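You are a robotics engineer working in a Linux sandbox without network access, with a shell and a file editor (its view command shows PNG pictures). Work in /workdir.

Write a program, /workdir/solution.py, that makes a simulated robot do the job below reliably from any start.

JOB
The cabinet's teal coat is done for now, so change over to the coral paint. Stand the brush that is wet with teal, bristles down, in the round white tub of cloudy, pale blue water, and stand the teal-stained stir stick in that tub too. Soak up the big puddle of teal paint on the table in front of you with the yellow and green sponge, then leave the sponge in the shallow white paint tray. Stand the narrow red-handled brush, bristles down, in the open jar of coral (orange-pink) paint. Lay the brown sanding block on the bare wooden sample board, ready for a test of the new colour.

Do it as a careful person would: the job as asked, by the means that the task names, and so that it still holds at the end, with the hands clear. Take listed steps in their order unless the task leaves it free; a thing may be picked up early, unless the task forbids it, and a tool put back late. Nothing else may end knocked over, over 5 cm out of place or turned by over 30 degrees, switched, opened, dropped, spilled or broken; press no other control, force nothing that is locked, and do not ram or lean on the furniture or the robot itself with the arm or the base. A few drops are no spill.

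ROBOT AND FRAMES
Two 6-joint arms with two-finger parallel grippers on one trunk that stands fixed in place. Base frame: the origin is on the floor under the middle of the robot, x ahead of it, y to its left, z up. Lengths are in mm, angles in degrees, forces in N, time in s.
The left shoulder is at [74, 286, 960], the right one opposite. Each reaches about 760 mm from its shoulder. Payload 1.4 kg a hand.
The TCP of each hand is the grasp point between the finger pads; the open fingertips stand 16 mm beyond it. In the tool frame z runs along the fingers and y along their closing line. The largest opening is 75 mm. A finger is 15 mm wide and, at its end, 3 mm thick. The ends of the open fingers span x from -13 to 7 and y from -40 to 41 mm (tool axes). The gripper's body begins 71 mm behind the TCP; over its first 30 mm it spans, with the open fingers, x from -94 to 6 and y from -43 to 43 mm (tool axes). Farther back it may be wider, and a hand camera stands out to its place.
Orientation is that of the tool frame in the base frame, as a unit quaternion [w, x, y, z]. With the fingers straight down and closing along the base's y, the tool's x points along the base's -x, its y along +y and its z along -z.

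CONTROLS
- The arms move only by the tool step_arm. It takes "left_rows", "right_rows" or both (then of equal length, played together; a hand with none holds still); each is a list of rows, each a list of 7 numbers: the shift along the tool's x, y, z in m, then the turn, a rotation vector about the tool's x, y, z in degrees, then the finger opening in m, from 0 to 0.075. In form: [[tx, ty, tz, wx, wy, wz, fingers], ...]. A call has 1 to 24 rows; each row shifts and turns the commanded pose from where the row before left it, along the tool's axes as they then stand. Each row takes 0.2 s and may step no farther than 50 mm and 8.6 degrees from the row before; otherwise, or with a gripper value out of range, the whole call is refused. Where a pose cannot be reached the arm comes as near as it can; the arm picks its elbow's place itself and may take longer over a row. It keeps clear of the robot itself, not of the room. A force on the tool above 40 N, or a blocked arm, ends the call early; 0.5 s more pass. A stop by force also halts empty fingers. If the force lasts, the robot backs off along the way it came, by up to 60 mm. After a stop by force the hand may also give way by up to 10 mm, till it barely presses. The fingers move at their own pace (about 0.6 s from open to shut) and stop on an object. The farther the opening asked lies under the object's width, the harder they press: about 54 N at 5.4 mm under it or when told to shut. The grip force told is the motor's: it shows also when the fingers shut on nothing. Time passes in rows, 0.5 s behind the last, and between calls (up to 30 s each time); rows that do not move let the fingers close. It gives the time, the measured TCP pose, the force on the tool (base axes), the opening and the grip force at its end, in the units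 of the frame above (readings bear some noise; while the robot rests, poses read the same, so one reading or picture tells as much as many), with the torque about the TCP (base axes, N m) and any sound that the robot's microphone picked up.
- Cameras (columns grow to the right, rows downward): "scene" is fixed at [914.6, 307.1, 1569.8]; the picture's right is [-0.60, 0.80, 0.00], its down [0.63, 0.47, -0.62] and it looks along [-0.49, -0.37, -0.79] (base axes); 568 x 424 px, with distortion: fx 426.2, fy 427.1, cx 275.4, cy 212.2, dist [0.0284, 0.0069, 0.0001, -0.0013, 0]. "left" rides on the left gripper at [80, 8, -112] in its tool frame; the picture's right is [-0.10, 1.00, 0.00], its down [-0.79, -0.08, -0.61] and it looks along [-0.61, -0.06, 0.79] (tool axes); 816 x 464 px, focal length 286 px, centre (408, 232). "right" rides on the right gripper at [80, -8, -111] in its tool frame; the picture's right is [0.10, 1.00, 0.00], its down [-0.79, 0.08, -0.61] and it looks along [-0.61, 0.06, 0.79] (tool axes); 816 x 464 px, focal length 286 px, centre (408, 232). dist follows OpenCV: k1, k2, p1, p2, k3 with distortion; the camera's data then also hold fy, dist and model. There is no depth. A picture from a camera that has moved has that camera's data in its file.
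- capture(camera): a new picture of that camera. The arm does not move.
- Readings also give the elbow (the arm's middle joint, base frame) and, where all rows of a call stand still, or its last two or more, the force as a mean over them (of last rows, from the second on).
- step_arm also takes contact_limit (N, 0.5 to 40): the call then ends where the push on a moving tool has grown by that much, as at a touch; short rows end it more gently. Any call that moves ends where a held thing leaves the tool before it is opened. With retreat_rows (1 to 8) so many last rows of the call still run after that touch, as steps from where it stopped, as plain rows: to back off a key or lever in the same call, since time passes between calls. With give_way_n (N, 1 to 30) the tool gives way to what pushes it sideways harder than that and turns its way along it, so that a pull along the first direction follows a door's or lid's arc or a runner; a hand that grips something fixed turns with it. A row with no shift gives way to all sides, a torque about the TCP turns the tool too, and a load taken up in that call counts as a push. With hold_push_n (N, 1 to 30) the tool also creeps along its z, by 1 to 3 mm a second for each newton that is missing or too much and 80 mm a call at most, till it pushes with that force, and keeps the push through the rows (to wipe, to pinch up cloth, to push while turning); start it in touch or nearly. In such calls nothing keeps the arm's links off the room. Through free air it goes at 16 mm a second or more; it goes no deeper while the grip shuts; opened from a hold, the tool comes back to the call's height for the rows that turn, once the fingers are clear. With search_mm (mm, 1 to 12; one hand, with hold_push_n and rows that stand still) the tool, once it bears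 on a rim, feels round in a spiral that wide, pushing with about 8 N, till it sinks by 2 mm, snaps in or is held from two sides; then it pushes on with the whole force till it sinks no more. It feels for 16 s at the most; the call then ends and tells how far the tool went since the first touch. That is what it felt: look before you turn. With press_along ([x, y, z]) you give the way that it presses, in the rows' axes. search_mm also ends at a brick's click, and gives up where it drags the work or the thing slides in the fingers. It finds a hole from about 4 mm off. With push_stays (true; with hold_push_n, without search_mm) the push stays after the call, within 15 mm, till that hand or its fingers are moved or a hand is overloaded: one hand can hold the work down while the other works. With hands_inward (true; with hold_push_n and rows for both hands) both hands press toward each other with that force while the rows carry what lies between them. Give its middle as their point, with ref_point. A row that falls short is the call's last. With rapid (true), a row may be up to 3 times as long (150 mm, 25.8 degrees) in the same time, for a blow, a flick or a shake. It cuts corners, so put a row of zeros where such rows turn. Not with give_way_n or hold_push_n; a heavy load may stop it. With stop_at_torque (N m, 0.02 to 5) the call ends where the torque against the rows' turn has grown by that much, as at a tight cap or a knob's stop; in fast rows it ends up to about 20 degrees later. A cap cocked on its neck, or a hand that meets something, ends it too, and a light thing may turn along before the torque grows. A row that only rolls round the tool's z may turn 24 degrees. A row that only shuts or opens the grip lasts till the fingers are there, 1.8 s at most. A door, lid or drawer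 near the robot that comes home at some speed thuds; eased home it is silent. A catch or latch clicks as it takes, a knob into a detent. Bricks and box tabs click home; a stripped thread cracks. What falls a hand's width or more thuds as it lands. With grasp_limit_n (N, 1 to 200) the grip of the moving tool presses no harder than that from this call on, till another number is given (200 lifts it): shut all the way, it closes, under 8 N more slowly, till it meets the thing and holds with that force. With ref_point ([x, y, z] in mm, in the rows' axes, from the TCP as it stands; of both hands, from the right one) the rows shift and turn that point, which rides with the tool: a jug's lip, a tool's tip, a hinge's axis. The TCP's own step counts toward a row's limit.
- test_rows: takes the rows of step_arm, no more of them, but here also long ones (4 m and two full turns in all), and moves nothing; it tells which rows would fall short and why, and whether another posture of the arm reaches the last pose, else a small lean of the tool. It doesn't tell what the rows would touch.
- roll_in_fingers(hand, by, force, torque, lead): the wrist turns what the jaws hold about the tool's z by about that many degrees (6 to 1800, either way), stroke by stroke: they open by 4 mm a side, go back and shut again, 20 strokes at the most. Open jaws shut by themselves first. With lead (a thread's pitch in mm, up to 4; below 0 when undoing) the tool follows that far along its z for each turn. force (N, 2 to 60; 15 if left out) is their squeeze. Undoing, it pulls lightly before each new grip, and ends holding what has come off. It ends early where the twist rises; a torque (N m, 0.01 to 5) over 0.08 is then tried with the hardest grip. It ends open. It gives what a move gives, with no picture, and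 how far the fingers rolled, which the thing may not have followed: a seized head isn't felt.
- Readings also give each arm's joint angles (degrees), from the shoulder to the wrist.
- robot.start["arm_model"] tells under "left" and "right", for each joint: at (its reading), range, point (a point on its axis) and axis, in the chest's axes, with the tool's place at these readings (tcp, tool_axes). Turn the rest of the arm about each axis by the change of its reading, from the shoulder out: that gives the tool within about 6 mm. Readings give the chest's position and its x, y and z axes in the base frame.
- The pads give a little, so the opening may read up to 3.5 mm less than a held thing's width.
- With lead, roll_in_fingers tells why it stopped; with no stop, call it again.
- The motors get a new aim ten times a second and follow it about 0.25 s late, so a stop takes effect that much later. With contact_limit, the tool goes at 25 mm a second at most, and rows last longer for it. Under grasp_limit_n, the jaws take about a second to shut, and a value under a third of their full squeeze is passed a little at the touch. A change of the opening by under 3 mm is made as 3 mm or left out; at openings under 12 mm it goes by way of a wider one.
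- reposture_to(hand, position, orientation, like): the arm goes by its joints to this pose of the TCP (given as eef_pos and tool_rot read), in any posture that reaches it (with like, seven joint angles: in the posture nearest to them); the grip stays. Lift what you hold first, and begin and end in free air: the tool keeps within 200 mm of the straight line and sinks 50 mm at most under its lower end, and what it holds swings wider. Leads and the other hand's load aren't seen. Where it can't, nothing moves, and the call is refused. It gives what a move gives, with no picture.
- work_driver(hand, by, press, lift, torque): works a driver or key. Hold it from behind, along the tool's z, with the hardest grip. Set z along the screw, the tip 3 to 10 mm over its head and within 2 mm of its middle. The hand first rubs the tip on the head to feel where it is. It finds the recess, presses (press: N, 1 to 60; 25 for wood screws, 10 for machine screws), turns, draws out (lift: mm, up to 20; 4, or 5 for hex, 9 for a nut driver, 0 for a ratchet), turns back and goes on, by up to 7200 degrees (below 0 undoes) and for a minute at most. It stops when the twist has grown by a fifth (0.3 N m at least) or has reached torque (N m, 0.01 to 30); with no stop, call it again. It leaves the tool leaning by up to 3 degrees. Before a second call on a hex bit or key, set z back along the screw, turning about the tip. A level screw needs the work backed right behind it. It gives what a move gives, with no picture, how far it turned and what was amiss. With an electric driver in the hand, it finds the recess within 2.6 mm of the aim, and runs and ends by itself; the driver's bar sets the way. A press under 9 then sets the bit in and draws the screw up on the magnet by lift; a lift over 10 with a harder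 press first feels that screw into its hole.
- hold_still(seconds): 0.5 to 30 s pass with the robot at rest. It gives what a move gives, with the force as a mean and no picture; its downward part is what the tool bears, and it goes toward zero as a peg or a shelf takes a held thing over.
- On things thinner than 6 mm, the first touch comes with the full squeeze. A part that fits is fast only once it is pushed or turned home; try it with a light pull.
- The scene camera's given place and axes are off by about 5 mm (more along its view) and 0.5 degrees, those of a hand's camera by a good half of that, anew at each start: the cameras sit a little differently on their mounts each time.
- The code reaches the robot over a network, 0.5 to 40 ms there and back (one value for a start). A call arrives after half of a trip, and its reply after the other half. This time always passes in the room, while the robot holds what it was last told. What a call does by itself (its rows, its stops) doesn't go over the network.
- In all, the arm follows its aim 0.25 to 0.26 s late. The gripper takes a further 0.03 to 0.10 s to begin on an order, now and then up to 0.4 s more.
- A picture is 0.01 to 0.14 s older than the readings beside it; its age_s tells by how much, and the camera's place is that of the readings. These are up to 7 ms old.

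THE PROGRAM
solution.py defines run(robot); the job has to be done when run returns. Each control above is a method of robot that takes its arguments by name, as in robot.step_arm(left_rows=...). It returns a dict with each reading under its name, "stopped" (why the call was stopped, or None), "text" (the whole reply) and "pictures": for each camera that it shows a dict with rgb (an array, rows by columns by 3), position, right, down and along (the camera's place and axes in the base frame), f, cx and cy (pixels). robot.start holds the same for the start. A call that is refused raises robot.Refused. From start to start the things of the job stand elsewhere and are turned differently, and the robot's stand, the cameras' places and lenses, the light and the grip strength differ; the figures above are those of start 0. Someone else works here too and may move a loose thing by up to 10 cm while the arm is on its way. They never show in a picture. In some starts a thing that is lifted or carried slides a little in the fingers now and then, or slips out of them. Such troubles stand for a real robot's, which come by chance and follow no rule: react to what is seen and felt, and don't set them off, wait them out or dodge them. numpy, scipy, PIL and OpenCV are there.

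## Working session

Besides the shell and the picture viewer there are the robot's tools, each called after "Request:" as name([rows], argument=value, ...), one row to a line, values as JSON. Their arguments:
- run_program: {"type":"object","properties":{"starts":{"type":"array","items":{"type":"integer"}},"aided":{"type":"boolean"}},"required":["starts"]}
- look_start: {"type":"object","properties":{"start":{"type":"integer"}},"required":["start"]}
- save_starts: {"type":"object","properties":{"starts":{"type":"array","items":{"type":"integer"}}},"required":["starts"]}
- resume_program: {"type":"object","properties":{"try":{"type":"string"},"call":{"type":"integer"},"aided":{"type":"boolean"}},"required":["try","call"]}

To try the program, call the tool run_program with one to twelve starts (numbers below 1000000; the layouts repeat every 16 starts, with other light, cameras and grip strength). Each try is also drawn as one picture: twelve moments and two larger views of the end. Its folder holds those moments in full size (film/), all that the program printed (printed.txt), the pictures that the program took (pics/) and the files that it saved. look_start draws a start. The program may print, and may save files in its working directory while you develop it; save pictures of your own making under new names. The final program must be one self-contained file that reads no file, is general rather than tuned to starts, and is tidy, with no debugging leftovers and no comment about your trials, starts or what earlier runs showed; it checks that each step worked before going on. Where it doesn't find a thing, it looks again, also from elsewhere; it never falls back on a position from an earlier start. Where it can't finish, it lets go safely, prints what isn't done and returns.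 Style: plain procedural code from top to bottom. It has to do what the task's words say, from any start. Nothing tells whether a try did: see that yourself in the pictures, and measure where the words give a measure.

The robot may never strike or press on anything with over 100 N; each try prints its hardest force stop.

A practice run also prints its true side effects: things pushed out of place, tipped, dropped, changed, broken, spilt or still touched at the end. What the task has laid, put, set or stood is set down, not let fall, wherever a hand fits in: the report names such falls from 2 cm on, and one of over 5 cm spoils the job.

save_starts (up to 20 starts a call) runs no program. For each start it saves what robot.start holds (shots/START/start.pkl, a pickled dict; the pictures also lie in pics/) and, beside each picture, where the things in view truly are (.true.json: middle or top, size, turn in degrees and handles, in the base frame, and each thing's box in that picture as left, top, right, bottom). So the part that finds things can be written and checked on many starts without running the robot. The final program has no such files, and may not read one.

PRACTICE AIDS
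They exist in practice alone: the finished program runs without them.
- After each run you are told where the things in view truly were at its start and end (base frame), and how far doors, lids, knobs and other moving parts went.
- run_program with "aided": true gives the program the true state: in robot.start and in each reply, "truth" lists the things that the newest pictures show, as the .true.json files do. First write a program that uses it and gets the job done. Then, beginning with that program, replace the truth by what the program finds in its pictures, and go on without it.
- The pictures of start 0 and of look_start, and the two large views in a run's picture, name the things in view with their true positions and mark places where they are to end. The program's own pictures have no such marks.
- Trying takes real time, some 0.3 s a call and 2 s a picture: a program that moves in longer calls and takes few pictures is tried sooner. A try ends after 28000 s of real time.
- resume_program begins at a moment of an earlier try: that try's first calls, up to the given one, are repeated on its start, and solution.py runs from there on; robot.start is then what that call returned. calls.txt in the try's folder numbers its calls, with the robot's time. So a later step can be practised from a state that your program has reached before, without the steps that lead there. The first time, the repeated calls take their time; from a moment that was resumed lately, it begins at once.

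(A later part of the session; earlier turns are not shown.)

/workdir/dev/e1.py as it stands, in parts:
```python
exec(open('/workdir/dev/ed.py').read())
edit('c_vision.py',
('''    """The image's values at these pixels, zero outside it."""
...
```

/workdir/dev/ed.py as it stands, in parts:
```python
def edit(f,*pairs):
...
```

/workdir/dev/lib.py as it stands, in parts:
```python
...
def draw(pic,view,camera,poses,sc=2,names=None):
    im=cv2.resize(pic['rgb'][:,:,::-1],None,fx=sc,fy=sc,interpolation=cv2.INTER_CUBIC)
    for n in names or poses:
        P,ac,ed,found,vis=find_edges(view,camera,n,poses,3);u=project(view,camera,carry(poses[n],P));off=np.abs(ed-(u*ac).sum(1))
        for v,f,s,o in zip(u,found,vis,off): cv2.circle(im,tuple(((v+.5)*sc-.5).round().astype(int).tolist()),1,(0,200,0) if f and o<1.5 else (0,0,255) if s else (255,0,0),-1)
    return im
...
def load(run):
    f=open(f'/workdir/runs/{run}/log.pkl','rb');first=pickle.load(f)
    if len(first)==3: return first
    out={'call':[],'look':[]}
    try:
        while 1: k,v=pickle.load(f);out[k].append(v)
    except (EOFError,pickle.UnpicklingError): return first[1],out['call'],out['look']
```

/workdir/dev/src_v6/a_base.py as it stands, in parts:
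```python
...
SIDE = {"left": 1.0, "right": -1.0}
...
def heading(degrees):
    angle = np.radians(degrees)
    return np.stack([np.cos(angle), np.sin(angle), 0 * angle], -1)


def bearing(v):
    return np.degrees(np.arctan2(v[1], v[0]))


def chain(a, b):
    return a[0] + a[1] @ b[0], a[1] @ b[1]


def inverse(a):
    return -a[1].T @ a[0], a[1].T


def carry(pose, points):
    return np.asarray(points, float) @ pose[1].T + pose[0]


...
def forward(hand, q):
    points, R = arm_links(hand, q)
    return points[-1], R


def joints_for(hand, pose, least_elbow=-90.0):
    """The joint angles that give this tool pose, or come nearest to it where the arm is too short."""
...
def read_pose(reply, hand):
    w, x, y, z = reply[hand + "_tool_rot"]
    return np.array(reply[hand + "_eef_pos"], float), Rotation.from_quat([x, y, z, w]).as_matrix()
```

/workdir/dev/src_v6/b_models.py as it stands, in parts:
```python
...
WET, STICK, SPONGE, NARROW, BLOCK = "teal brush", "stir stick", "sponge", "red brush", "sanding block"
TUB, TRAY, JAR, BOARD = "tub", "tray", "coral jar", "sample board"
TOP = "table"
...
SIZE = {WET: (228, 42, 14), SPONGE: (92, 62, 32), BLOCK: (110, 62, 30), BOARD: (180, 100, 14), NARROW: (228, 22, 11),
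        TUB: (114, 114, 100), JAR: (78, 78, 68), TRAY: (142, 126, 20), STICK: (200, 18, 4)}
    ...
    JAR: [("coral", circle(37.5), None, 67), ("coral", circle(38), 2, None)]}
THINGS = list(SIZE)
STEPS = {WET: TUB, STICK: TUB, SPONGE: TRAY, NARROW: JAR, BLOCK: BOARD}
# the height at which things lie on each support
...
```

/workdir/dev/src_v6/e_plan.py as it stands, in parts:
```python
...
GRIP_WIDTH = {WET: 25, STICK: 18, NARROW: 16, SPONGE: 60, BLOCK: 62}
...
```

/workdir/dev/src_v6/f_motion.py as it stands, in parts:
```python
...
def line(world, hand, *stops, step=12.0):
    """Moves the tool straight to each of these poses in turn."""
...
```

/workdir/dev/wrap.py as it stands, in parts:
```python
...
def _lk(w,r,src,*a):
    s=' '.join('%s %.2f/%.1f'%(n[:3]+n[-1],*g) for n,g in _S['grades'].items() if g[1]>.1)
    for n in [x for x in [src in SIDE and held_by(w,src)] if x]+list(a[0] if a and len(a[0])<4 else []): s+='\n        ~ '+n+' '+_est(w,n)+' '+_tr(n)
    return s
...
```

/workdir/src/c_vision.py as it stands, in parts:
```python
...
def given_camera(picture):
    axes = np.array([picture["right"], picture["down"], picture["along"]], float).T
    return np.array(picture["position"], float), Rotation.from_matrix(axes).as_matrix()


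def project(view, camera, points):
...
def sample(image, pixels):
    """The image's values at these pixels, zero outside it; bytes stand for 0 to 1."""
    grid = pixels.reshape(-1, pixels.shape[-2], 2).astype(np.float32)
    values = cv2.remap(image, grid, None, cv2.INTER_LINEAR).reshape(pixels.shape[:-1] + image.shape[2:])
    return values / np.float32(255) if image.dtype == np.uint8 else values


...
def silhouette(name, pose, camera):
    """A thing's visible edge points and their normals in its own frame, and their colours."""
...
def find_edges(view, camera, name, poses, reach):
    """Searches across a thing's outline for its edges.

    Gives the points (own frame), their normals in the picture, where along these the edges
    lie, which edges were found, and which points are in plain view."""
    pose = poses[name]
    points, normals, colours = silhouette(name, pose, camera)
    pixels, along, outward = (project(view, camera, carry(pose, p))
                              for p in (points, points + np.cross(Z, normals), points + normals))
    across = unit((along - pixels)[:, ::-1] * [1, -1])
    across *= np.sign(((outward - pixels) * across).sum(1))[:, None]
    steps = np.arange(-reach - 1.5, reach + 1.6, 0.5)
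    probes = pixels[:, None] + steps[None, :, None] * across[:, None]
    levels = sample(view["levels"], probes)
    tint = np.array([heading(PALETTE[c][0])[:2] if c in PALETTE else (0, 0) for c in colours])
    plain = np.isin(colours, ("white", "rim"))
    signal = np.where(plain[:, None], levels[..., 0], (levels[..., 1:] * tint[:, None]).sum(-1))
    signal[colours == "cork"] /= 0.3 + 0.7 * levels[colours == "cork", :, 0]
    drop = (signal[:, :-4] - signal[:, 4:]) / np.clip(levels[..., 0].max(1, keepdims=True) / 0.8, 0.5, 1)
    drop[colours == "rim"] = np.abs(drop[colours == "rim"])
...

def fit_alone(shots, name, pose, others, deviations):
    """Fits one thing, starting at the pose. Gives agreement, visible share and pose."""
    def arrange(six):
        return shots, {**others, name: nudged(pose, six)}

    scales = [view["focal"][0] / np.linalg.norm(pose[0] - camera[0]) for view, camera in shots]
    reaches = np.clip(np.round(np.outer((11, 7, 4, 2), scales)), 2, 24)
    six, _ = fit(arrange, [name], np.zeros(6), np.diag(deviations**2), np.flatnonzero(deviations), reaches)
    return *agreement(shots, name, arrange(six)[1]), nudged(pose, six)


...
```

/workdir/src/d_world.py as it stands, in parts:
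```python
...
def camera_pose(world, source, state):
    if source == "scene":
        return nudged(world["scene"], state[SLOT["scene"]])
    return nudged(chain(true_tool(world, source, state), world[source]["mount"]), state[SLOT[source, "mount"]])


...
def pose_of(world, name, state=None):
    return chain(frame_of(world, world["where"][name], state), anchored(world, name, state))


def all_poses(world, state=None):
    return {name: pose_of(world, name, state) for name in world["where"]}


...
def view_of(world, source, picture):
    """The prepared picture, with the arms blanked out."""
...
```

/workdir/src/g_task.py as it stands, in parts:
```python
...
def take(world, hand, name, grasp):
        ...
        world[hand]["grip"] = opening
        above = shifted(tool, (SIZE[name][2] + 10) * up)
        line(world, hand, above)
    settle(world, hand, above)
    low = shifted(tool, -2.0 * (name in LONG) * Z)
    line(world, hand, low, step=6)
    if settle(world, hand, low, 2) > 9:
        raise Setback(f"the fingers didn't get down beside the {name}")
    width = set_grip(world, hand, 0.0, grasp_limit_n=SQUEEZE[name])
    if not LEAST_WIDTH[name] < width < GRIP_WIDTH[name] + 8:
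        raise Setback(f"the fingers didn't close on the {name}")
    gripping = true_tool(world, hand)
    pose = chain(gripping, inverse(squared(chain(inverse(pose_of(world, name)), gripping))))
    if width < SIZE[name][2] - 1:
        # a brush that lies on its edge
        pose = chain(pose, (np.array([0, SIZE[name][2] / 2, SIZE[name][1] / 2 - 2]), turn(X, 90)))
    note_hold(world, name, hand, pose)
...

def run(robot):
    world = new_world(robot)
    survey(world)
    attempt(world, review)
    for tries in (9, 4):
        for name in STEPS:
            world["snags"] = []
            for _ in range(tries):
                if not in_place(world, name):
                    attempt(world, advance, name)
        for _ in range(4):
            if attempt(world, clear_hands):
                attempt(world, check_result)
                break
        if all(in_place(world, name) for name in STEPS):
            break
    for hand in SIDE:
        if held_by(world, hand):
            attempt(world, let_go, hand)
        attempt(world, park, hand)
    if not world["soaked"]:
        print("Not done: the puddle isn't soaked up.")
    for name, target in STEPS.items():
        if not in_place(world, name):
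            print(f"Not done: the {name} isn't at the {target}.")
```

```bash
cd /workdir; for s in 214 216 217 218 219 220 221 222 223; do echo == $s; grep '!!' runs/022_start$s/log.txt | cut -c1-170; done; for s in 214 218 221; do echo ==== $s; grep -n -B14 -A1 'SETBACK.*slipped' runs/022_start$s/log.txt | cut -c1-210; done
```

```text
== 214
   !!STOP call 56 stopped in row 6 (right hand): the held thing left the tool; the commanded pose is now the measured one
   !!SETBACK #56 line the stir stick slipped out of the fingers
   !!STOP call 80 stopped in row 7 (right hand): the held thing left the tool; the commanded pose is now the measured one
   !!SETBACK #80 travel the stir stick slipped out of the fingers
   !!MOVED call 99 sponge [532.0, -200.0, 745.0] -> [540.0, -199.0, 736.0]
  #148 t249 paint_left right !!LEFT 0 of 3157
   !!MOVED call 171 sanding block [489.0, 298.0, 735.0] -> [507.0, 211.0, 735.0]
== 216
     !!SLIDE 0.65 [-0.1  6.   1.7]
  #113 t200 paint_left right !!LEFT 0 of 3125
     !!SLIDE 0.86 [-0.2  2.5 -0.6]
   !!MOVED call 136 sanding block [507.0, 271.0, 735.0] -> [548.0, 319.0, 735.0]
== 217
     !!SLIDE 0.79 [1.4 4.4 1.7]
  #113 t208 paint_left right !!LEFT 31 of 2925
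  #123 t232 paint_left right !!LEFT 0 of 2925
== 218
     !!SLIDE 0.38 [ 0.   0.1 -0.4]
     !!SLIDE 0.41 [ 0.3 -0.4  0.4]
   !!MOVED call 80 stir stick [439.0, -332.0, 722.0] -> [497.0, -363.0, 722.0]
  !!SETBACK #81 take the stir stick needs another grasp
   !!STOP call 97 stopped in row 6 (right hand): the held thing left the tool; the commanded pose is now the measured one
   !!SETBACK #97 line the stir stick slipped out of the fingers
      !!SLIDE 0.39 [ 0.6  0.5 -0.7]
  #165 t279 paint_left right !!LEFT 13 of 1779
  #175 t305 paint_left right !!LEFT 0 of 1779
== 219
  #116 t200 paint_left right !!LEFT 14 of 2799
  #127 t230 paint_left right !!LEFT 0 of 2799
== 220
  #114 t201 paint_left right !!LEFT 14 of 3024
  #124 t223 paint_left right !!LEFT 12 of 3024
== 221
   !!MOVED call 11 teal brush [401.0, -243.0, 727.0] -> [377.0, -199.0, 727.0]
  !!SETBACK #12 take the teal brush needs another grasp
   !!STOP call 73 stopped in row 9 (right hand): the held thing left the tool; the commanded pose is now the measured one
   !!SETBACK #73 travel the stir stick slipped out of the fingers
  #143 t251 paint_left right !!LEFT 3 of 3022
== 222
   !!MOVED call 103 stir stick [753.0, -8.0, 811.0] -> [739.0, -3.0, 806.0]
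  #140 t254 paint_left right !!LEFT 7 of 1957
  #150 t281 paint_left right !!LEFT 3 of 1957
== 223
   !!MOVED call 50 stir stick [480.0, -230.0, 722.0] -> [472.0, -133.0, 722.0]
  !!SETBACK #51 take the stir stick needs another grasp
  #123 t217 paint_left right !!LEFT 0 of 3098
==== 214
84-  #46 t82 look right spoe 1.00/0.3 tubb 0.37/0.2 tray 0.93/0.8 stik 0.85/0.8
85-        ~ stir stick EST table c[450, -335, 722] yaw -86 tilt 0 TRUE c[456, -331, 722] yaw -85.0 tilt 0 z [720.0, 724.0]
86-  #47 t85 line right to [ 446. -280.  749.] err [-1.8 -0.9 -1.5] 0.2deg op 44
87-  #48 t85 look right spoe 1.00/0.6 tray 0.86/0.5 stik 0.84/0.7
88-        ~ stir stick EST table c[449, -334, 722] yaw -86 tilt 0 TRUE c[456, -331, 722] yaw -85.0 tilt 0 z [720.0, 724.0]
89-  #49 t87 line right to [ 446. -279.  749.] err [-0.8 -0.5 -0.4] 0.3deg op 44
90-  #49 t87 settle right to [ 446. -279.  749.] err [-0.8 -0.5 -0.4] 0.3deg op 44
91-  #50 t88 line right to [ 446. -279.  733.] err [1.5 0.7 1.7] 0.5deg op 44
92-  #52 t90 settle right 2 to [ 446. -279.  733.] err [ 1.2 -0.4  1.5] 0.5deg op 44
93-  #53 t92 set_grip right 0.0 -> 16.6 57N
94-     track 1.00 [0. 0. 0.]
95-  #55 t93 look right spoe 1.00/0.7 tray 0.90/0.4
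96-        ~ stir stick EST right c[450, -333, 722] yaw -86 tilt 0 TRUE c[456, -331, 722] yaw -85.0 tilt 0 z [720.0, 724.0]
97-   !!STOP call 56 stopped in row 6 (right hand): the held thing left the tool; the commanded pose is now the measured one
98:   !!SETBACK #56 line the stir stick slipped out of the fingers
99- #57 t97 set_grip right 20.0 -> 19.8 0N
--
120-  #70 t112 settle right to [ 445. -277.  749.] err [-1.4  0.1 -0.4] 0.2deg op 44
121-  #71 t114 line right to [ 445. -277.  733.] err [ 0.7 -0.6  1.9] 0.3deg op 44
122-  #73 t116 settle right 2 to [ 445. -277.  733.] err [ 0.8 -0.2  1.5] 0.2deg op 44
123-  #74 t117 set_grip right 0.0 -> 17.0 55N
124-     track 1.00 [0. 0. 0.]
125-  #76 t118 look right spoe 1.00/0.7 tray 0.85/0.4
126-        ~ stir stick EST right c[450, -331, 722] yaw -85 tilt 0 TRUE c[455, -329, 722] yaw -85.0 tilt 0 z [720.0, 724.0]
127-  #77 t121 line right to [ 445. -277.  795.] err [-0.1 -0.9  0.7] 0.2deg op 17
128-     track 0.94 [-0.1  0.1  0.4]
129-  #78 t121 look right spoe 1.00/0.7 tray 0.88/0.7
130-        ~ stir stick EST right c[448, -332, 783] yaw -86 tilt 0 TRUE c[453, -330, 782] yaw -85.0 tilt 0 z [780.0, 784.0]
131-  #79 t121 look scene spoe 1.00/1.0 sank 0.99/1.0 samd 1.00/0.8 redh 1.00/1.0 tubb 0.84/0.7 corr 0.57/1.0 tray 1.00/0.8 stik 0.93/0.3
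132- #79 t121 take right stir stick grasp [-55.    0.   15.5] [ 2.1 -0.  -9.8]
133-   !!STOP call 80 stopped in row 7 (right hand): the held thing left the tool; the commanded pose is now the measured one
134:   !!SETBACK #80 travel the stir stick slipped out of the fingers
135- #81 t127 set_grip right 20.0 -> 19.8 0N
==== 218
150-  #87 t147 look right spoe 1.00/0.7 tubb 0.56/0.3 tray 0.83/0.8 stik 0.84/0.8
151-        ~ stir stick EST table c[508, -360, 722] yaw -92 tilt 0 TRUE c[497, -363, 722] yaw -93.0 tilt 0 z [720.0, 724.0]
152-  #88 t149 line right to [ 510. -305.  749.] err [-0.4 -0.  -0.2] 0.3deg op 44
153-  #89 t149 look right spoe 0.98/0.7 tray 0.86/0.6 stik 0.82/0.6
154-        ~ stir stick EST table c[509, -359, 722] yaw -92 tilt 0 TRUE c[497, -363, 722] yaw -93.0 tilt 0 z [720.0, 724.0]
155-  #90 t151 line right to [ 511. -304.  749.] err [-0.8  0.2 -0.6] 0.4deg op 36
156-  #90 t151 settle right to [ 511. -304.  749.] err [-0.8  0.2 -0.6] 0.4deg op 36
157-  #91 t153 line right to [ 511. -304.  733.] err [ 0.  -0.3  2.8] 0.3deg op 36
158-  #93 t154 settle right 2 to [ 511. -304.  733.] err [ 0.3 -0.1  2.4] 0.2deg op 36
159-  #94 t156 set_grip right 0.0 -> 16.9 60N
160-     track 1.00 [0. 0. 0.]
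161-  #96 t157 look right spoe 0.84/0.7 tray 0.87/0.5
162-        ~ stir stick EST right c[507, -358, 722] yaw -92 tilt 0 TRUE c[495, -363, 722] yaw -92.0 tilt 0 z [720.0, 725.0]
163-   !!STOP call 97 stopped in row 6 (right hand): the held thing left the tool; the commanded pose is now the measured one
164:   !!SETBACK #97 line the stir stick slipped out of the fingers
165- #98 t161 set_grip right 20.0 -> 20.0 0N
==== 221
110-  #63 t114 settle right to [ 480. -199.  749.] err [0.1 0.8 0.9] 0.3deg op 44
111-  #64 t116 line right to [ 480. -199.  733.] err [ 0.5 -0.1  3.1] 0.4deg op 44
112-  #66 t117 settle right 2 to [ 480. -199.  733.] err [0.8 0.9 2.7] 0.1deg op 44
113-  #67 t118 set_grip right 0.0 -> 16.9 54N
114-     track 1.00 [0. 0. 0.]
115-  #69 t120 look right spoe 1.00/0.6 tray 0.90/0.3
116-        ~ stir stick EST right c[477, -281, 722] yaw -90 tilt 0 TRUE c[478, -280, 723] yaw -90.0 tilt 0 z [720.0, 725.0]
117-  #70 t123 line right to [ 480. -199.  795.] err [-1.8 -0.8 -1.8] 0.5deg op 17
118-     track 0.96 [-0.1  0.3  0.3]
119-  #71 t123 look right spoe 1.00/0.7 tubb 0.95/0.2 tray 1.00/0.4
120-        ~ stir stick EST right c[478, -283, 779] yaw -90 tilt 1 TRUE c[479, -281, 778] yaw -90.0 tilt 1 z [775.0, 781.0]
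121-  #72 t123 look scene spoe 0.87/1.0 sank 0.99/1.0 samd 0.98/1.0 redh 0.98/1.0 tubb 0.79/0.7 corr 0.63/0.8 tray 1.00/1.0 stik 0.84/0.9
122- #72 t123 take right stir stick grasp [-83.    0.   15.5] [ 2.1 -0.  -9.8]
123-   !!STOP call 73 stopped in row 9 (right hand): the held thing left the tool; the commanded pose is now the measured one
124:   !!SETBACK #73 travel the stir stick slipped out of the fingers
125- #74 t128 set_grip right 20.0 -> 19.9 0N
```

```bash
cd /workdir; cat dev/lib.py; cat runs/021_start214/pics/172_left.json; echo; cat runs/021_start214/pics/173_scene.json; echo; python - <<'P'
exec(open('/workdir/dev/lib.py').read())
st,calls,looks=load('022_start214')
print({k:(v if k not in('pictures','truth','text','arm_model') else '...') for k,v in st.items()})
print({k:v for k,v in st['pictures']['left'].items() if k!='rgb'})
P
```

```text
import pickle,json,time,sys,glob,os
for f in sorted(glob.glob('/workdir/src/*.py')): exec(compile(open(f).read(),f,'exec'))
np.set_printoptions(precision=1,suppress=True,linewidth=170)
TN={'wet paint brush':WET,'used stir stick':STICK,'wax sponge':SPONGE,'narrow paint brush':NARROW,'sanding block':BLOCK,'brush water tub':TUB,'white paint tray':TRAY,'coral paint jar':JAR,'bare sample board':BOARD}
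def tplace(t):
    if 'yaw' in t: return np.array([*t['centre'][:2],t['yaw']])
    c=np.array(t['corners'])[:,:2];e=[c[1]-c[0]+c[2]-c[3],c[2]-c[1]+c[3]-c[0]];e=max(e,key=np.linalg.norm)
    return np.array([*c.mean(0),bearing(e)])
def tdict(things): return {TN[t['name']]:tplace(t) for t in things if t['name'] in TN}
def truth(s):
    th={}
    for c in ('scene','right','left'): th.update(tdict(json.load(open(f'/workdir/shots/{s}/pics/000_{c}.true.json'))['things']))
    return th
def start(s): return pickle.load(open(f'/workdir/shots/{s}/start.pkl','rb'))
def perr(n,a,b):
    d=a-b;r=YAW_RANGE[n];d[2]=0 if r==1 else (d[2]+r/2)%r-r/2;return d
def place_of(p): return np.array([p[0][0],p[0][1],bearing(p[1][:,0])])
def draw(pic,view,camera,poses,sc=2,names=None):
    im=cv2.resize(pic['rgb'][:,:,::-1],None,fx=sc,fy=sc,interpolation=cv2.INTER_CUBIC)
    for n in names or poses:
        P,ac,ed,found,vis=find_edges(view,camera,n,poses,3);u=project(view,camera,carry(poses[n],P));off=np.abs(ed-(u*ac).sum(1))
        for v,f,s,o in zip(u,found,vis,off): cv2.circle(im,tuple(((v+.5)*sc-.5).round().astype(int).tolist()),1,(0,200,0) if f and o<1.5 else (0,0,255) if s else (255,0,0),-1)
    return im
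class Rb: pass
def fake(s):
    rb=Rb();rb.start=start(s);return rb

def load(run):
    f=open(f'/workdir/runs/{run}/log.pkl','rb');first=pickle.load(f)
    if len(first)==3: return first
    out={'call':[],'look':[]}
    try:
        while 1: k,v=pickle.load(f);out[k].append(v)
    except (EOFError,pickle.UnpicklingError): return first[1],out['call'],out['look']
{"position": [476.5, 136.7, 946.2], "right": [0.9782, 0.1973, 0.0644], "down": [-0.0569, -0.0439, 0.9974], "along": [0.1997, -0.9794, -0.0317], "f": 286.5, "cx": 408.0, "cy": 232.0, "age_s": 0.043}
{"position": [844.3, 448.4, 1670.3], "right": [-0.7129, 0.7012, 0.0], "down": [0.5825, 0.5922, -0.5568], "along": [-0.3904, -0.3969, -0.8307], "f": 425.2, "cx": 275.4, "cy": 212.2, "fy": 426.2, "dist": [0.0284, 0.0069, 0.0001, -0.0013, 0], "model": "radial", "age_s": 0.099}
{'stopped': None, 'text': '...', 'time': 0.0, 'left_eef_pos': [304.3, 136.8, 1012.0], 'left_tool_rot': [-0.001, 0.0, 1.0, -0.003], 'left_ft_force': [-0.6, -0.5, -0.7], 'left_moment': [-0.02, 0.0, -0.02], 'left_opening': 74.9, 'left_finger_force': 0.0, 'left_joint angles': [29.4, 13.4, 0.0, 82.3, 84.2, 89.6, 29.4], 'left_elbow': [130.9, 260.0, 1217.1], 'right_eef_pos': [262.3, -459.6, 1009.8], 'right_tool_rot': [-0.001, 0.001, 1.0, -0.005], 'right_ft_force': [0.7, 0.8, 0.2], 'right_moment': [-0.02, -0.04, -0.01], 'right_opening': 74.9, 'right_finger_force': 0.0, 'right_joint angles': [-32.6, 4.7, 0.0, 92.9, 82.1, 90.6, -32.5], 'right_elbow': [94.9, -321.9, 1223.0], 'chest position': [-0.1, 0.2, 959.9], 'chest axes': [[1.0, -0.0002, 0.0], [0.0002, 1.0, 0.0], [0.0, 0.0, 1.0]], 'truth': '...', 'pictures': '...', 'arm_model': '...'}
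{'position': array([ 224.9,  144.6, 1124. ]), 'right': array([ 0.1,  1. , -0. ]), 'down': array([ 0.8, -0.1,  0.6]), 'along': array([ 0.6, -0.1, -0.8]), 'f': 286.5, 'cx': 408.0, 'cy': 232.0, 'age_s': 0.044}
```

```bash
cd /workdir; export OMP_NUM_THREADS=1; cat > dev/replay.py <<'P'
# replays the pictures of a run without logs: replay.py RUN LOGGED_RUN_OF_SAME_START last_pic
exec(open('/workdir/dev/lib.py').read())
run,twin,last=sys.argv[1],sys.argv[2],int(sys.argv[3])
st=load(twin)[0] if not twin.isdigit() else start(twin)
st=dict(st)
def pic(f):
    d=json.load(open(f[:-3]+'json'));d['rgb']=cv2.imread(f)[:,:,::-1].copy();return d
files=sorted(glob.glob(f'/workdir/runs/{run}/pics/*.png'))
st['pictures']={os.path.basename(f)[4:-4]:pic(f) for f in files[:3]};files=files[3:]
mounts={h:chain(inverse(read_pose(st,h)),given_camera(st['pictures'][h])) for h in SIDE}
class Done(BaseException): pass
class Fake:
    class Refused(Exception): pass
    start=st
    def __init__(s): s.r={k:v for k,v in st.items() if k!='pictures'};s.r['text']='';s.k=0
    def setp(s,h,p): s.r[h+'_eef_pos']=p[0];s.r[h+'_tool_rot']=np.roll(Rotation.from_matrix(p[1]).as_quat(),1)
    def step_arm(s,**k):
        h='left' if 'left_rows' in k else 'right';a=W[h]
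        s.setp(h,forward(h,joints_for(h,a['aim'])-a['lead']))
        if a['grip']==0 and s.r[h+'_opening']>0 and 'grasp_limit_n' in k: s.r[h+'_opening']=GRIP_WIDTH[CUR[0]]-1
        elif a['grip']>0: s.r[h+'_opening']=a['grip']
        return s.r
    def hold_still(s,**k): return s.r
    def reposture_to(s,**k): return s.r
    def capture(s,camera):
        f=files[s.k];n=int(os.path.basename(f)[:3])
        if n>last: raise Done
        if camera not in os.path.basename(f): print('DIVERGED',camera,f);raise Done
        s.k+=1;s.n=n;p=pic(f)
        if camera in SIDE: s.setp(camera,chain(given_camera(p),inverse(mounts[camera])))
        return {'pictures':{camera:p}}
_nw=new_world
def new_world(r):
    global W;W=_nw(r);return W
CUR=[None];_take=take
def take(w,h,n,g): CUR[0]=n;return _take(w,h,n,g)
_look=look;G={};_ag=agreement;states={}
def agreement(shots,n,poses):
    r=_ag(shots,n,poses)
    if sys._getframe(1).f_code.co_name!='fit_alone': G[n]=r
    return r
_search=search
def search(w,shot,poses,n,a):
    r=_search(w,shot,poses,n,a);print('   search',n,a,None if r is None else r[0]);return r
import copy
def look(w,src,*a,**k):
    G.clear();b=copy.deepcopy({k:v for k,v in w.items() if k!='robot' and k!='shots'});r=_look(w,src,*a,**k);n=getattr(rb,'n',0);states[n]=b,src,a
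    print(n,src,' '.join('%s %.2f/%.1f'%(n[:3]+n[-1],*g) for n,g in G.items() if g[1]>.1),'| jar',pose_of(w,JAR)[0] if JAR in w['where'] else '','tub',pose_of(w,TUB)[0] if TUB in w['where'] else '',flush=True);return r
rb=Fake()
try: globals()['run_']=None;exec(open('/workdir/src/g_task.py').read().split('def run(')[1].join(['def run_(','']));run_(rb)
except Done: pass
pickle.dump({n:s for n,s in states.items() if n>last-30},open('/workdir/dev/replay.pkl','wb'))
P
python dev/replay.py 021_start214 022_start214 184 | tail -45 | cut -c1-230
```

```text
72 right spoe 1.00/0.7 tray 0.83/0.7 | jar [486.4  82.2 720. ] tub [685.8 -42.9 720. ]
73 scene spoe 1.00/1.0 sank 0.99/1.0 samd 1.00/0.8 redh 1.00/1.0 tubb 0.85/0.7 corr 0.57/1.0 tray 1.00/0.8 stik 1.00/0.2 | jar [486.4  82.2 720. ] tub [685.9 -42.9 720. ]
77 right  | jar [486.4  82.2 720. ] tub [685.9 -42.9 720. ]
78 scene spoe 0.98/0.6 sank 0.99/1.0 samd 1.00/0.8 redh 1.00/1.0 tubb 0.91/0.6 corr 0.57/1.0 tray 1.00/0.7 stik 0.67/0.9 | jar [486.4  82.2 720. ] tub [685.9 -43.  720. ]
82 right  | jar [486.4  82.2 720. ] tub [685.9 -43.  720. ]
83 scene spoe 0.86/0.6 sank 0.97/1.0 samd 1.00/0.8 redh 1.00/1.0 tubb 0.91/0.6 corr 0.57/1.0 tray 1.00/0.8 stik 0.66/0.8 | jar [486.4  82.1 720. ] tub [685.9 -43.1 720. ]
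91 right tubb 0.60/0.7 | jar [486.3  81.8 720. ] tub [685.8 -43.3 720. ]
92 scene spoe 0.98/0.8 sank 0.99/1.0 samd 1.00/0.8 redh 1.00/1.0 tubb 0.92/0.6 corr 0.57/1.0 tray 1.00/0.8 | jar [486.3  81.8 720. ] tub [685.8 -43.3 720. ]
99 right spoe 1.00/1.0 tubb 0.71/0.5 tray 0.99/1.0 | jar [486.5  82.  720. ] tub [686.  -43.2 720. ]
100 left sank 0.99/1.0 samd 0.99/0.7 redh 1.00/1.0 tubb 0.83/0.1 corr 1.00/0.7 | jar [486.5  81.8 720. ] tub [686.1 -43.3 720. ]
101 scene spoe 1.00/0.9 sank 0.97/1.0 samd 1.00/0.8 redh 1.00/1.0 tubb 0.91/0.6 corr 0.57/1.0 tray 1.00/0.8 | jar [486.6  81.8 720. ] tub [686.1 -43.3 720. ]
102 scene spoe 1.00/0.9 sank 0.97/1.0 samd 1.00/0.8 redh 1.00/1.0 tubb 0.91/0.6 corr 0.57/1.0 tray 1.00/0.8 | jar [486.6  81.8 720. ] tub [686.1 -43.4 720. ]
103 scene spoe 1.00/0.9 sank 0.99/1.0 samd 1.00/0.8 redh 1.00/1.0 tubb 0.85/0.6 corr 0.57/1.0 tray 1.00/0.8 | jar [486.6  81.8 720. ] tub [686.1 -43.4 720. ]
107 right spoe 1.00/0.7 sank 0.98/0.6 samd 0.71/0.1 tubb 0.95/0.8 corr 0.74/1.0 tray 0.98/0.5 | jar [486.5  81.7 720. ] tub [686.  -43.7 720. ]
109 right spoe 0.94/1.0 sank 0.69/0.6 tubb 0.95/0.5 corr 0.95/1.0 tray 1.00/0.6 | jar [486.6  81.8 720. ] tub [686.2 -43.5 720. ]
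117 right sank 0.24/0.5 samd 0.03/0.3 tubb 0.60/0.6 corr 0.54/1.0 tray 0.95/0.6 | jar [486.6  81.8 720. ] tub [686.2 -43.5 720. ]
119 right sank 0.40/0.3 samd 0.46/0.3 tubb 1.00/0.7 corr 1.00/0.5 tray 0.97/0.5 | jar [486.6  81.8 720. ] tub [686.3 -43.5 720. ]
120 scene spoe 0.86/0.5 sank 0.99/1.0 samd 1.00/0.8 redh 1.00/1.0 tubb 0.90/0.6 corr 0.57/1.0 tray 1.00/0.8 | jar [486.6  81.8 720. ] tub [686.3 -43.5 720. ]
122 right sank 0.26/0.4 samd 0.86/0.2 tubb 0.95/0.5 corr 1.00/0.5 | jar [486.6  81.8 720. ] tub [686.2 -43.5 720. ]
123 scene spoe 0.75/0.5 sank 0.99/1.0 samd 1.00/0.8 redh 1.00/1.0 tubb 0.90/0.6 corr 0.57/1.0 tray 1.00/0.8 | jar [486.6  81.8 720. ] tub [686.2 -43.5 720. ]
131 right sank 1.00/0.2 tubb 1.00/0.2 corr 0.71/0.6 tray 0.94/0.9 | jar [486.5  81.8 720. ] tub [686.2 -43.6 720. ]
132 scene spoe 0.86/0.3 sank 0.97/1.0 samd 1.00/0.8 redh 1.00/1.0 tubb 0.85/0.6 corr 0.57/1.0 tray 1.00/0.8 | jar [486.6  81.8 720. ] tub [686.2 -43.6 720. ]
134 right tubb 0.98/0.7 tray 0.98/0.5 | jar [486.5  81.7 720. ] tub [686.2 -43.7 720. ]
135 scene spoe 0.51/0.6 sank 0.97/1.0 samd 1.00/0.8 redh 1.00/1.0 tubb 0.91/0.6 corr 0.57/1.0 tray 0.98/0.5 | jar [486.6  81.7 720. ] tub [686.2 -43.7 720. ]
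138 right tubb 0.50/0.4 tray 0.88/0.7 | jar [486.6  81.6 720. ] tub [686.2 -43.7 720. ]
139 scene spoe 0.50/0.6 sank 0.99/1.0 samd 1.00/0.8 redh 1.00/1.0 tubb 0.90/0.6 corr 0.57/1.0 tray 0.96/0.5 | jar [486.6  81.6 720. ] tub [686.3 -43.8 720. ]
146 right spoe 0.97/1.0 tubb 0.91/0.4 tray 1.00/0.7 | jar [486.6  81.6 720. ] tub [686.2 -43.8 720. ]
147 scene spoe 0.78/0.6 sank 0.97/1.0 samd 1.00/0.8 redh 1.00/1.0 tubb 0.91/0.6 corr 0.57/1.0 tray 0.98/0.6 | jar [486.6  81.6 720. ] tub [686.2 -43.8 720. ]
150 right spoe 0.78/1.0 tubb 0.80/0.6 tray 0.96/0.9 | jar [486.7  81.6 720. ] tub [686.3 -43.8 720. ]
151 scene spoe 0.84/0.9 sank 0.97/1.0 samd 1.00/0.8 redh 1.00/1.0 tubb 0.91/0.6 corr 0.57/1.0 tray 1.00/0.8 | jar [486.7  81.6 720. ] tub [686.3 -43.8 720. ]
152 scene spoe 0.85/0.9 sank 0.97/1.0 samd 1.00/0.8 redh 1.00/1.0 tubb 0.93/0.6 corr 0.57/1.0 tray 0.98/0.8 | jar [486.7  81.6 720. ] tub [686.3 -43.8 720. ]
153 scene spoe 0.85/0.9 sank 0.97/1.0 samd 1.00/0.8 redh 1.00/1.0 tubb 0.93/0.6 corr 0.57/1.0 tray 0.98/0.8 | jar [486.7  81.6 720. ] tub [686.3 -43.8 720. ]
155 left sank 1.00/0.5 samd 1.00/0.4 redh 1.00/0.7 | jar [486.9  81.2 720. ] tub [686.4 -44.3 720. ]
157 left sank 0.92/0.5 samd 0.88/0.2 redh 1.00/0.7 | jar [487.   81.1 720. ] tub [686.5 -44.5 720. ]
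164 left sank 1.00/0.5 | jar [487.1  81.  720. ] tub [686.5 -44.6 720. ]
166 left sank 1.00/0.5 samd 1.00/0.4 | jar [487.1  81.  720. ] tub [686.5 -44.6 720. ]
167 scene spoe 0.85/0.9 sank 0.99/1.0 samd 1.00/0.8 redh 1.00/0.5 tubb 0.87/0.6 corr 0.56/1.0 tray 0.98/0.8 | jar [487.1  81.  720. ] tub [686.5 -44.6 720. ]
172 left spoe 0.97/0.9 tubb 0.88/0.6 tray 0.96/0.6 | jar [487.3  80.8 720. ] tub [686.6 -44.8 720. ]
   search coral jar False [470.3  66.  720. ]
173 scene spoe 0.85/0.9 sank 0.99/1.0 samd 1.00/0.8 redh 0.83/0.7 tubb 0.94/0.6 corr 0.52/0.8 tray 0.98/0.8 | jar [471.9  65.1 720. ] tub [686.8 -45.2 720. ]
Setback: the coral jar has moved
177 left spoe 1.00/1.0 tubb 0.93/0.3 tray 0.54/0.7 | jar [472.  65. 720.] tub [686.8 -45.3 720. ]
178 scene spoe 0.85/0.9 sank 0.97/1.0 samd 1.00/0.8 redh 0.84/0.8 tubb 0.93/0.6 corr 0.52/0.8 tray 0.98/0.8 | jar [472.   65.1 720. ] tub [686.7 -45.2 720. ]
182 left spoe 0.99/1.0 tubb 0.91/0.4 tray 0.86/0.7 | jar [472.1  64.9 720. ] tub [686.8 -45.4 720. ]
183 scene spoe 0.85/0.9 sank 0.97/1.0 samd 1.00/0.8 redh 0.79/0.8 tubb 0.90/0.6 corr 0.46/0.9 tray 0.98/0.8 | jar [472.1  64.8 720. ] tub [686.8 -45.5 720. ]
```

```bash
cd /workdir; export OMP_NUM_THREADS=1; cat > dev/t_jar.py <<'P'
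exec(open('/workdir/dev/lib.py').read())
S=pickle.load(open('/workdir/dev/replay.pkl','rb'))
def pic(f):
    d=json.load(open(f[:-3]+'json'));d['rgb']=cv2.imread(f)[:,:,::-1].copy();return d
tiles=[]
for n,m in ((167,167),(173,173),(173,178)):
    w=S[m][0];p=pic(f'/workdir/runs/021_start214/pics/{n}_scene.png');v=view_of(S[n][0],'scene',p);cam=camera_pose(w,'scene',w['mean']);ps=all_poses(w)
    if m==178: ps.pop(NARROW)
    im=draw(p,v,cam,ps,8,[JAR]);c=(project(v,cam,np.array([[487,81,755.]]))[0]*8).astype(int)
    raw=cv2.resize(v['coral'],None,fx=8,fy=8)
    tiles.append(np.vstack([im[c[1]-220:c[1]+220,c[0]-220:c[0]+220],cv2.cvtColor(raw[c[1]-220:c[1]+220,c[0]-220:c[0]+220],8)]))
    print(agreement([(v,cam)],JAR,ps))
cv2.imwrite('/workdir/dev/v.png',np.hstack(tiles))
P
python dev/t_jar.py
```

```text
(np.float64(0.5641025641025641), np.float64(1.0))
(np.float64(0.45161290322580644), np.float64(0.7948717948717948))
(np.float64(0.4358974358974359), np.float64(1.0))
```

View /workdir/dev/v.png

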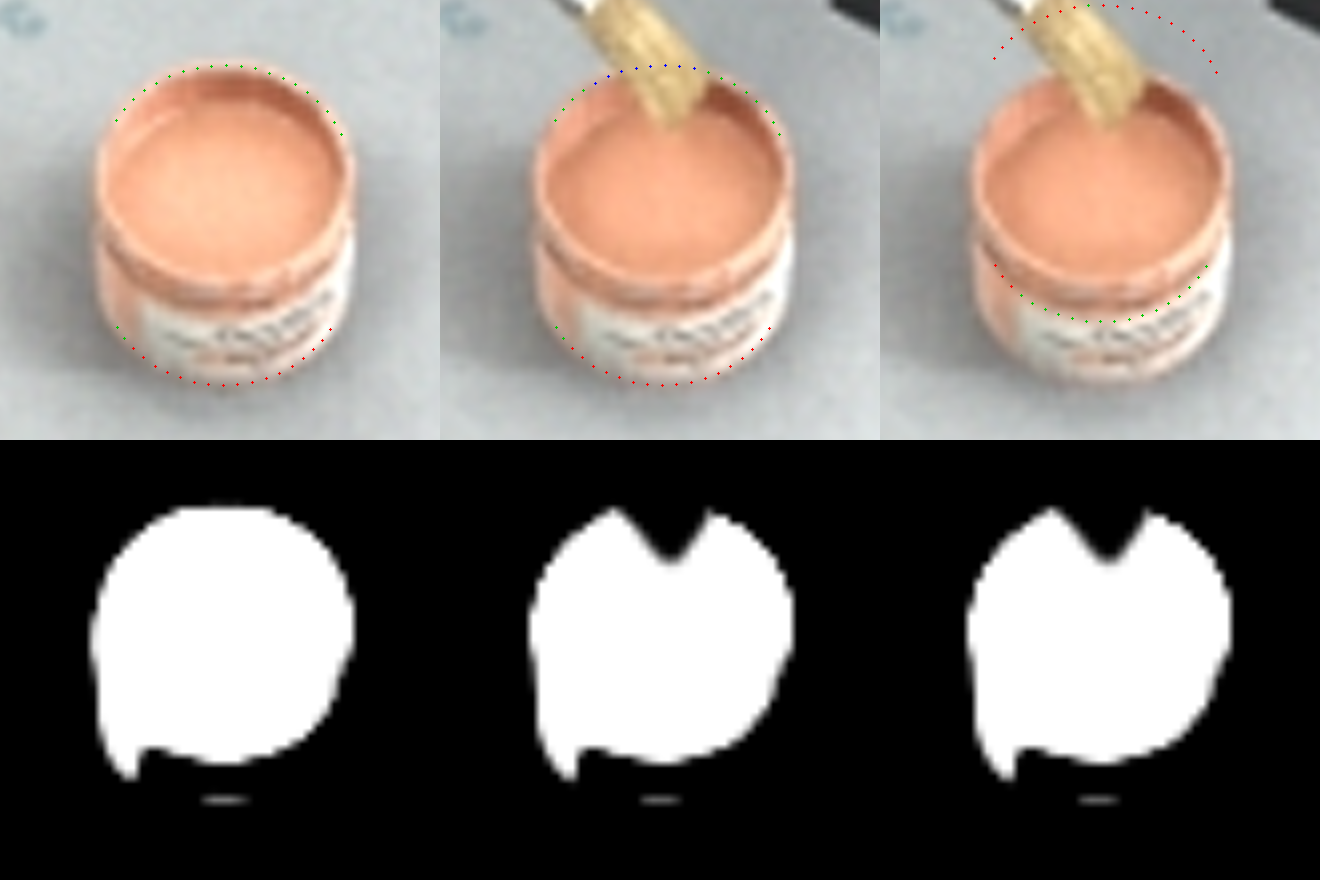

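```bash
cd /workdir; export OMP_NUM_THREADS=1; cat dev/t_look.py; cat > dev/t_label.py <<'P'
exec(open('/workdir/dev/lib.py').read())
tiles=[]
for s in (214,216,217,219,220,221,222,223):
    st,calls,looks=load(f'022_start{s}');best=[]
    for l in looks:
        if l['start'] or l['src']=='scene' or JAR not in l['after']['where']: continue
        w=dict(l['before']);w.update(l['after']);w['reply']=l['reply']
        if w['where'].get(NARROW)!=TOP: continue
        p=calls[l['n']-1][2]['pictures'][l['src']];cam=camera_pose(w,l['src'],w['mean']);ps=all_poses(w)
        d=cam[0]-ps[JAR][0];el=np.degrees(np.arctan2(d[2],np.hypot(*d[:2])))
        if el>55: continue
        v=view_of(w,l['src'],p);a,vis=agreement([(v,cam)],JAR,ps)
        if vis>.9: best.append((np.linalg.norm(d),v,cam,ps,p,a))
    best.sort(key=lambda b:b[0])
    for b in best[:1]+best[-1:]:
        _,v,cam,ps,p,a=b;b0=bearing(cam[0]-ps[JAR][0])
        A,H=np.meshgrid(np.linspace(-80,80,300)+b0,np.arange(75,-5,-.25))
        g=ps[JAR][0]+38*heading(A)+H[...,None]*Z
        t=cv2.remap(p['rgb'],project(v,cam,g).astype(np.float32),None,cv2.INTER_CUBIC)
        for z in range(0,71,10): cv2.line(t,(0,(75-z)*4),(15,(75-z)*4),(0,0,255),1);cv2.putText(t,str(z),(17,(75-z)*4+4),0,.35,(0,0,255),1)
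        cv2.putText(t,'%d %.2f'%(s,a),(200,15),0,.45,(0,0,255),1);tiles.append(t)
while len(tiles)%4: tiles.append(0*tiles[0])
cv2.imwrite('/workdir/dev/v.png',np.vstack([np.hstack(tiles[i:i+4]) for i in range(0,len(tiles),4)])[:,:,::-1])
P
python dev/t_label.py
```

```text
exec(open('/workdir/dev/lib.py').read())
for s in range(int(sys.argv[1]),int(sys.argv[2])):
    rb=fake(s);T=truth(s);t0=time.time();w=new_world(rb)
    out=[]
    for src in ('scene','right','left'):
        seen=look(w,src,[n for n in THINGS if n not in w['where']],picture=rb.start['pictures'][src]);w['grades']={k:agreement(w['shots'][-1:],k,all_poses(w)) for k in w['where']}
        out.append(src[0]+':'+','.join(n[:3]+n[-1]+'%.2f/%.1f'%g for n,g in w['grades'].items() if g[1]>.3 and g[0]<.55))
    e=np.array([perr(n,place_of(pose_of(w,n)),T[n]) if n in w['where'] else [99,99,99] for n in THINGS])
    print(s,'%.1fs'%(time.time()-t0),'mean',e.mean(0),'maxdev',np.abs(e-e.mean(0)).max(0),*out)
```

View /workdir/dev/v.png

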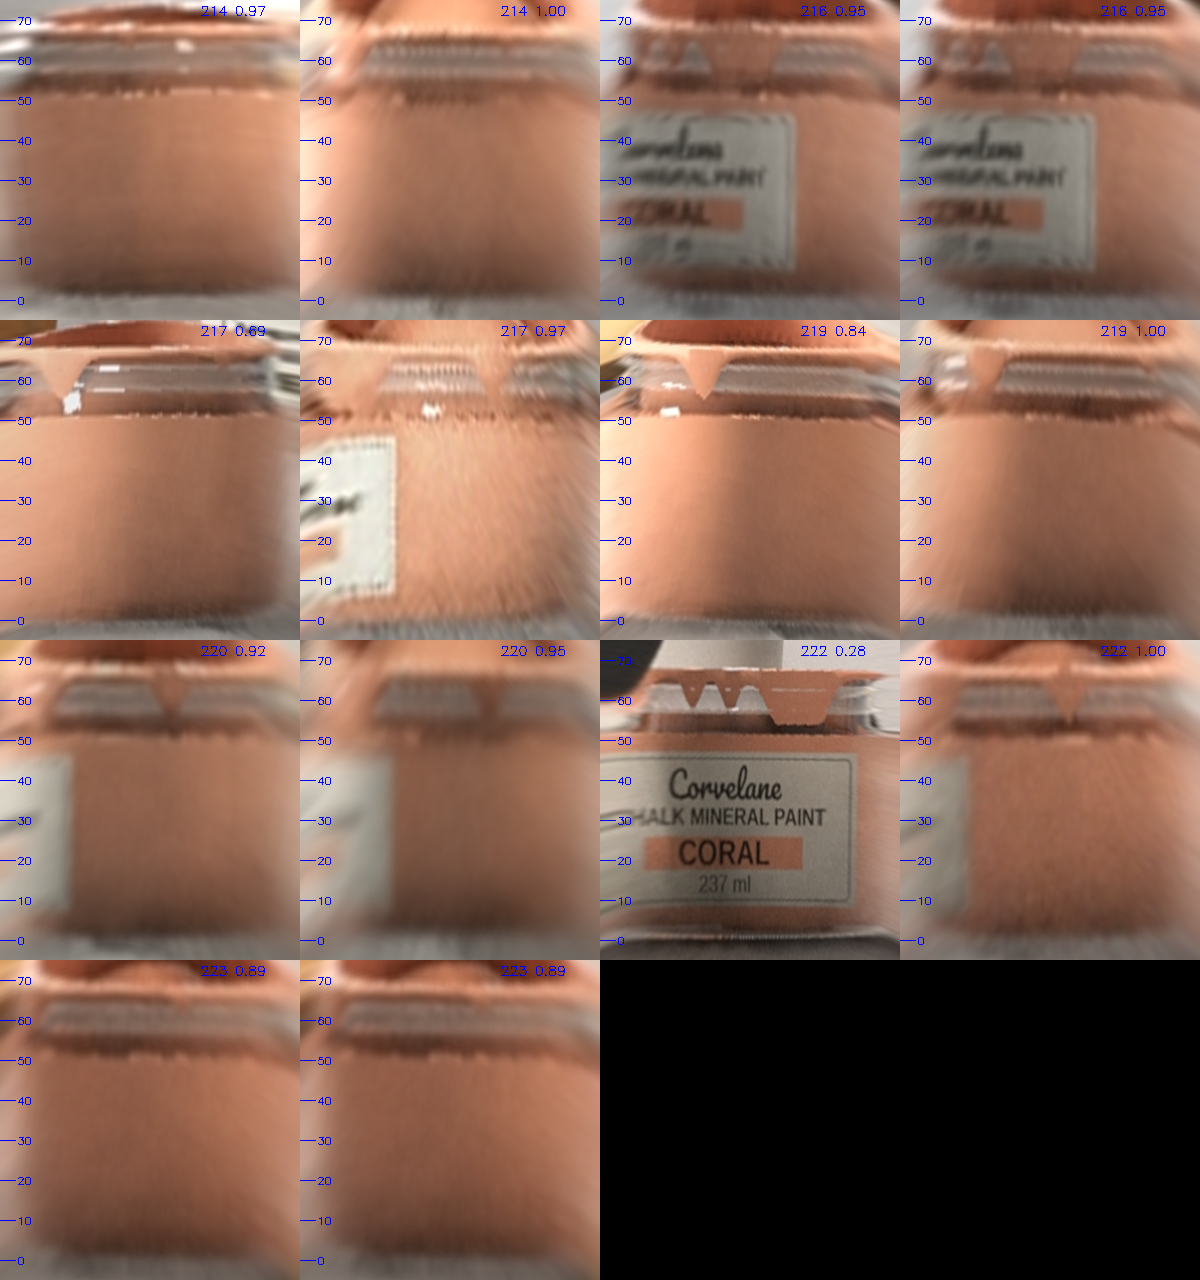

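```bash
cd /workdir; export OMP_NUM_THREADS=1; nproc; free -g | head -2; ls runs/*/log.pkl | wc -l; ls runs/*/log.pkl | tr '\n' ' '; cat dev/relook.py; python - <<'P'
exec(open('dev/ed.py').read())
edit('c_vision.py',
 ("""    points, normals, colours = silhouette(name, pose, camera)
    pixels, along, outward""","""    points, normals, colours = silhouette(name, pose, camera)
    if name == JAR:
        # where the label faces the camera, the coral ends at its upper edge
        wall = sample(view["coral"], project(view, camera, carry(pose, points * [1, 1, 0] + (LABEL_TOP - 12) * Z)))
        points[(wall < 0.5) & (points[:, 2] < LABEL_TOP), 2] = LABEL_TOP
    pixels, along, outward"""))
edit('b_models.py',("THINGS = list(SIZE)\n","LABEL_TOP = 47.0\nTHINGS = list(SIZE)\n"))
P
python dev/t_jar.py
```

```text
1
               total        used        free      shared  buff/cache   available
Mem:               3           0           2           0           1           3
74
runs/003_start1/log.pkl runs/003_start2/log.pkl runs/003_start3/log.pkl runs/003_start7/log.pkl runs/007_start3/log.pkl runs/008_start0/log.pkl runs/008_start1/log.pkl runs/008_start11/log.pkl runs/008_start12/log.pkl runs/008_start13/log.pkl runs/008_start14/log.pkl runs/008_start2/log.pkl runs/008_start4/log.pkl runs/008_start5/log.pkl runs/008_start6/log.pkl runs/008_start8/log.pkl runs/008_start9/log.pkl runs/009_start1/log.pkl runs/009_start10/log.pkl runs/010_start0/log.pkl runs/010_start1/log.pkl runs/010_start10/log.pkl runs/010_start14/log.pkl runs/014_start0/log.pkl runs/014_start1/log.pkl runs/014_start10/log.pkl runs/014_start14/log.pkl runs/014_start2/log.pkl runs/014_start3/log.pkl runs/015_start13/log.pkl runs/015_start18/log.pkl runs/015_start20/log.pkl runs/015_start23/log.pkl runs/015_start24/log.pkl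 runs/015_start25/log.pkl runs/015_start26/log.pkl runs/015_start27/log.pkl runs/015_start31/log.pkl runs/016_start100/log.pkl runs/016_start101/log.pkl runs/016_start102/log.pkl runs/016_start103/log.pkl runs/016_start108/log.pkl runs/016_start110/log.pkl runs/016_start96/log.pkl runs/016_start97/log.pkl runs/016_start98/log.pkl runs/016_start99/log.pkl runs/017_start112/log.pkl runs/017_start113/log.pkl runs/017_start116/log.pkl runs/017_start119/log.pkl runs/017_start120/log.pkl runs/017_start121/log.pkl runs/017_start123/log.pkl runs/017_start127/log.pkl runs/019_start130/log.pkl runs/019_start133/log.pkl runs/019_start136/log.pkl runs/019_start137/log.pkl runs/019_start138/log.pkl runs/019_start143/log.pkl runs/019_start146/log.pkl runs/019_start149/log.pkl runs/020_start121/log.pkl runs/022_start214/log.pkl runs/022_start216/log.pkl runs/022_start217/log.pkl runs/022_start218/log.pkl runs/022_start219/log.pkl runs/022_start220/log.pkl runs/022_start221/log.pkl runs/022_start222/log.pkl runs/022_start223/log.pkl """relook.py RUN call [out.png]: replays the look made at that call, and draws it."""
import sys
exec(open('/workdir/dev/lib.py').read())
def picture_of(data,L):
    st,calls,looks=data
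    return st['pictures'][L['src']] if L['start'] else calls[L['n']-1][2]['pictures'][L['src']]
def world_of(L):
    import copy
    w=copy.deepcopy(L['before']);w['reply']=L['reply'];w['shots']=[];w.setdefault('lifted',set())
    for h in SIDE: w[h].setdefault('slide',np.zeros(3))
    return w
def tr(L,n):
    t=L['truth'].get(n)
    return t and 'TRUE c%s yaw %s tilt %s'%([round(x) for x in t['centre']],t.get('yaw'),t.get('tilt'))
def est(w,n):
    if n not in w['where']: return 'unknown'
    p=pose_of(w,n);return 'EST %s c%s yaw %.0f tilt %.0f'%(w['where'][n],[round(x) for x in middle_of(n,p)],bearing(p[1][:,0]),np.degrees(np.arccos(np.clip(p[1][2,2],-1,1))))
if __name__=='__main__':
    data=load(sys.argv[1]);ims=[]
    for n in sys.argv[2].split(','):
        L=[l for l in data[2] if l['n']==int(n)][-1];w=world_of(L);pic=picture_of(data,L)
        t=time.time();r=look(w,L['src'],L['wanted'],L.get('anywhere',False),pic);w['grades']={k:agreement(w['shots'][-1:],k,all_poses(w)) for k in w['where']};print(n,L['src'],L['wanted'],'%.1fs'%(time.time()-t),' '.join('%s %.2f/%.1f'%(k[:3]+k[-1],*g) for k,g in w['grades'].items() if g[1]>.1))
        for k in L['wanted']: print('   ',k,est(w,k),tr(L,k))
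        im=draw(pic,w['shots'][-1][0],camera_pose(w,L['src'],w['mean']),all_poses(w),sc=2 if L['src']=='scene' else 1.4)
        ims.append(cv2.copyMakeBorder(im,0,0,0,1143-im.shape[1],0))
    cv2.imwrite('/workdir/dev/v.png',np.vstack(ims))
(np.float64(0.9487179487179487), np.float64(1.0))
(np.float64(0.9354838709677419), np.float64(0.7948717948717948))
(np.float64(0.4358974358974359), np.float64(1.0))
```

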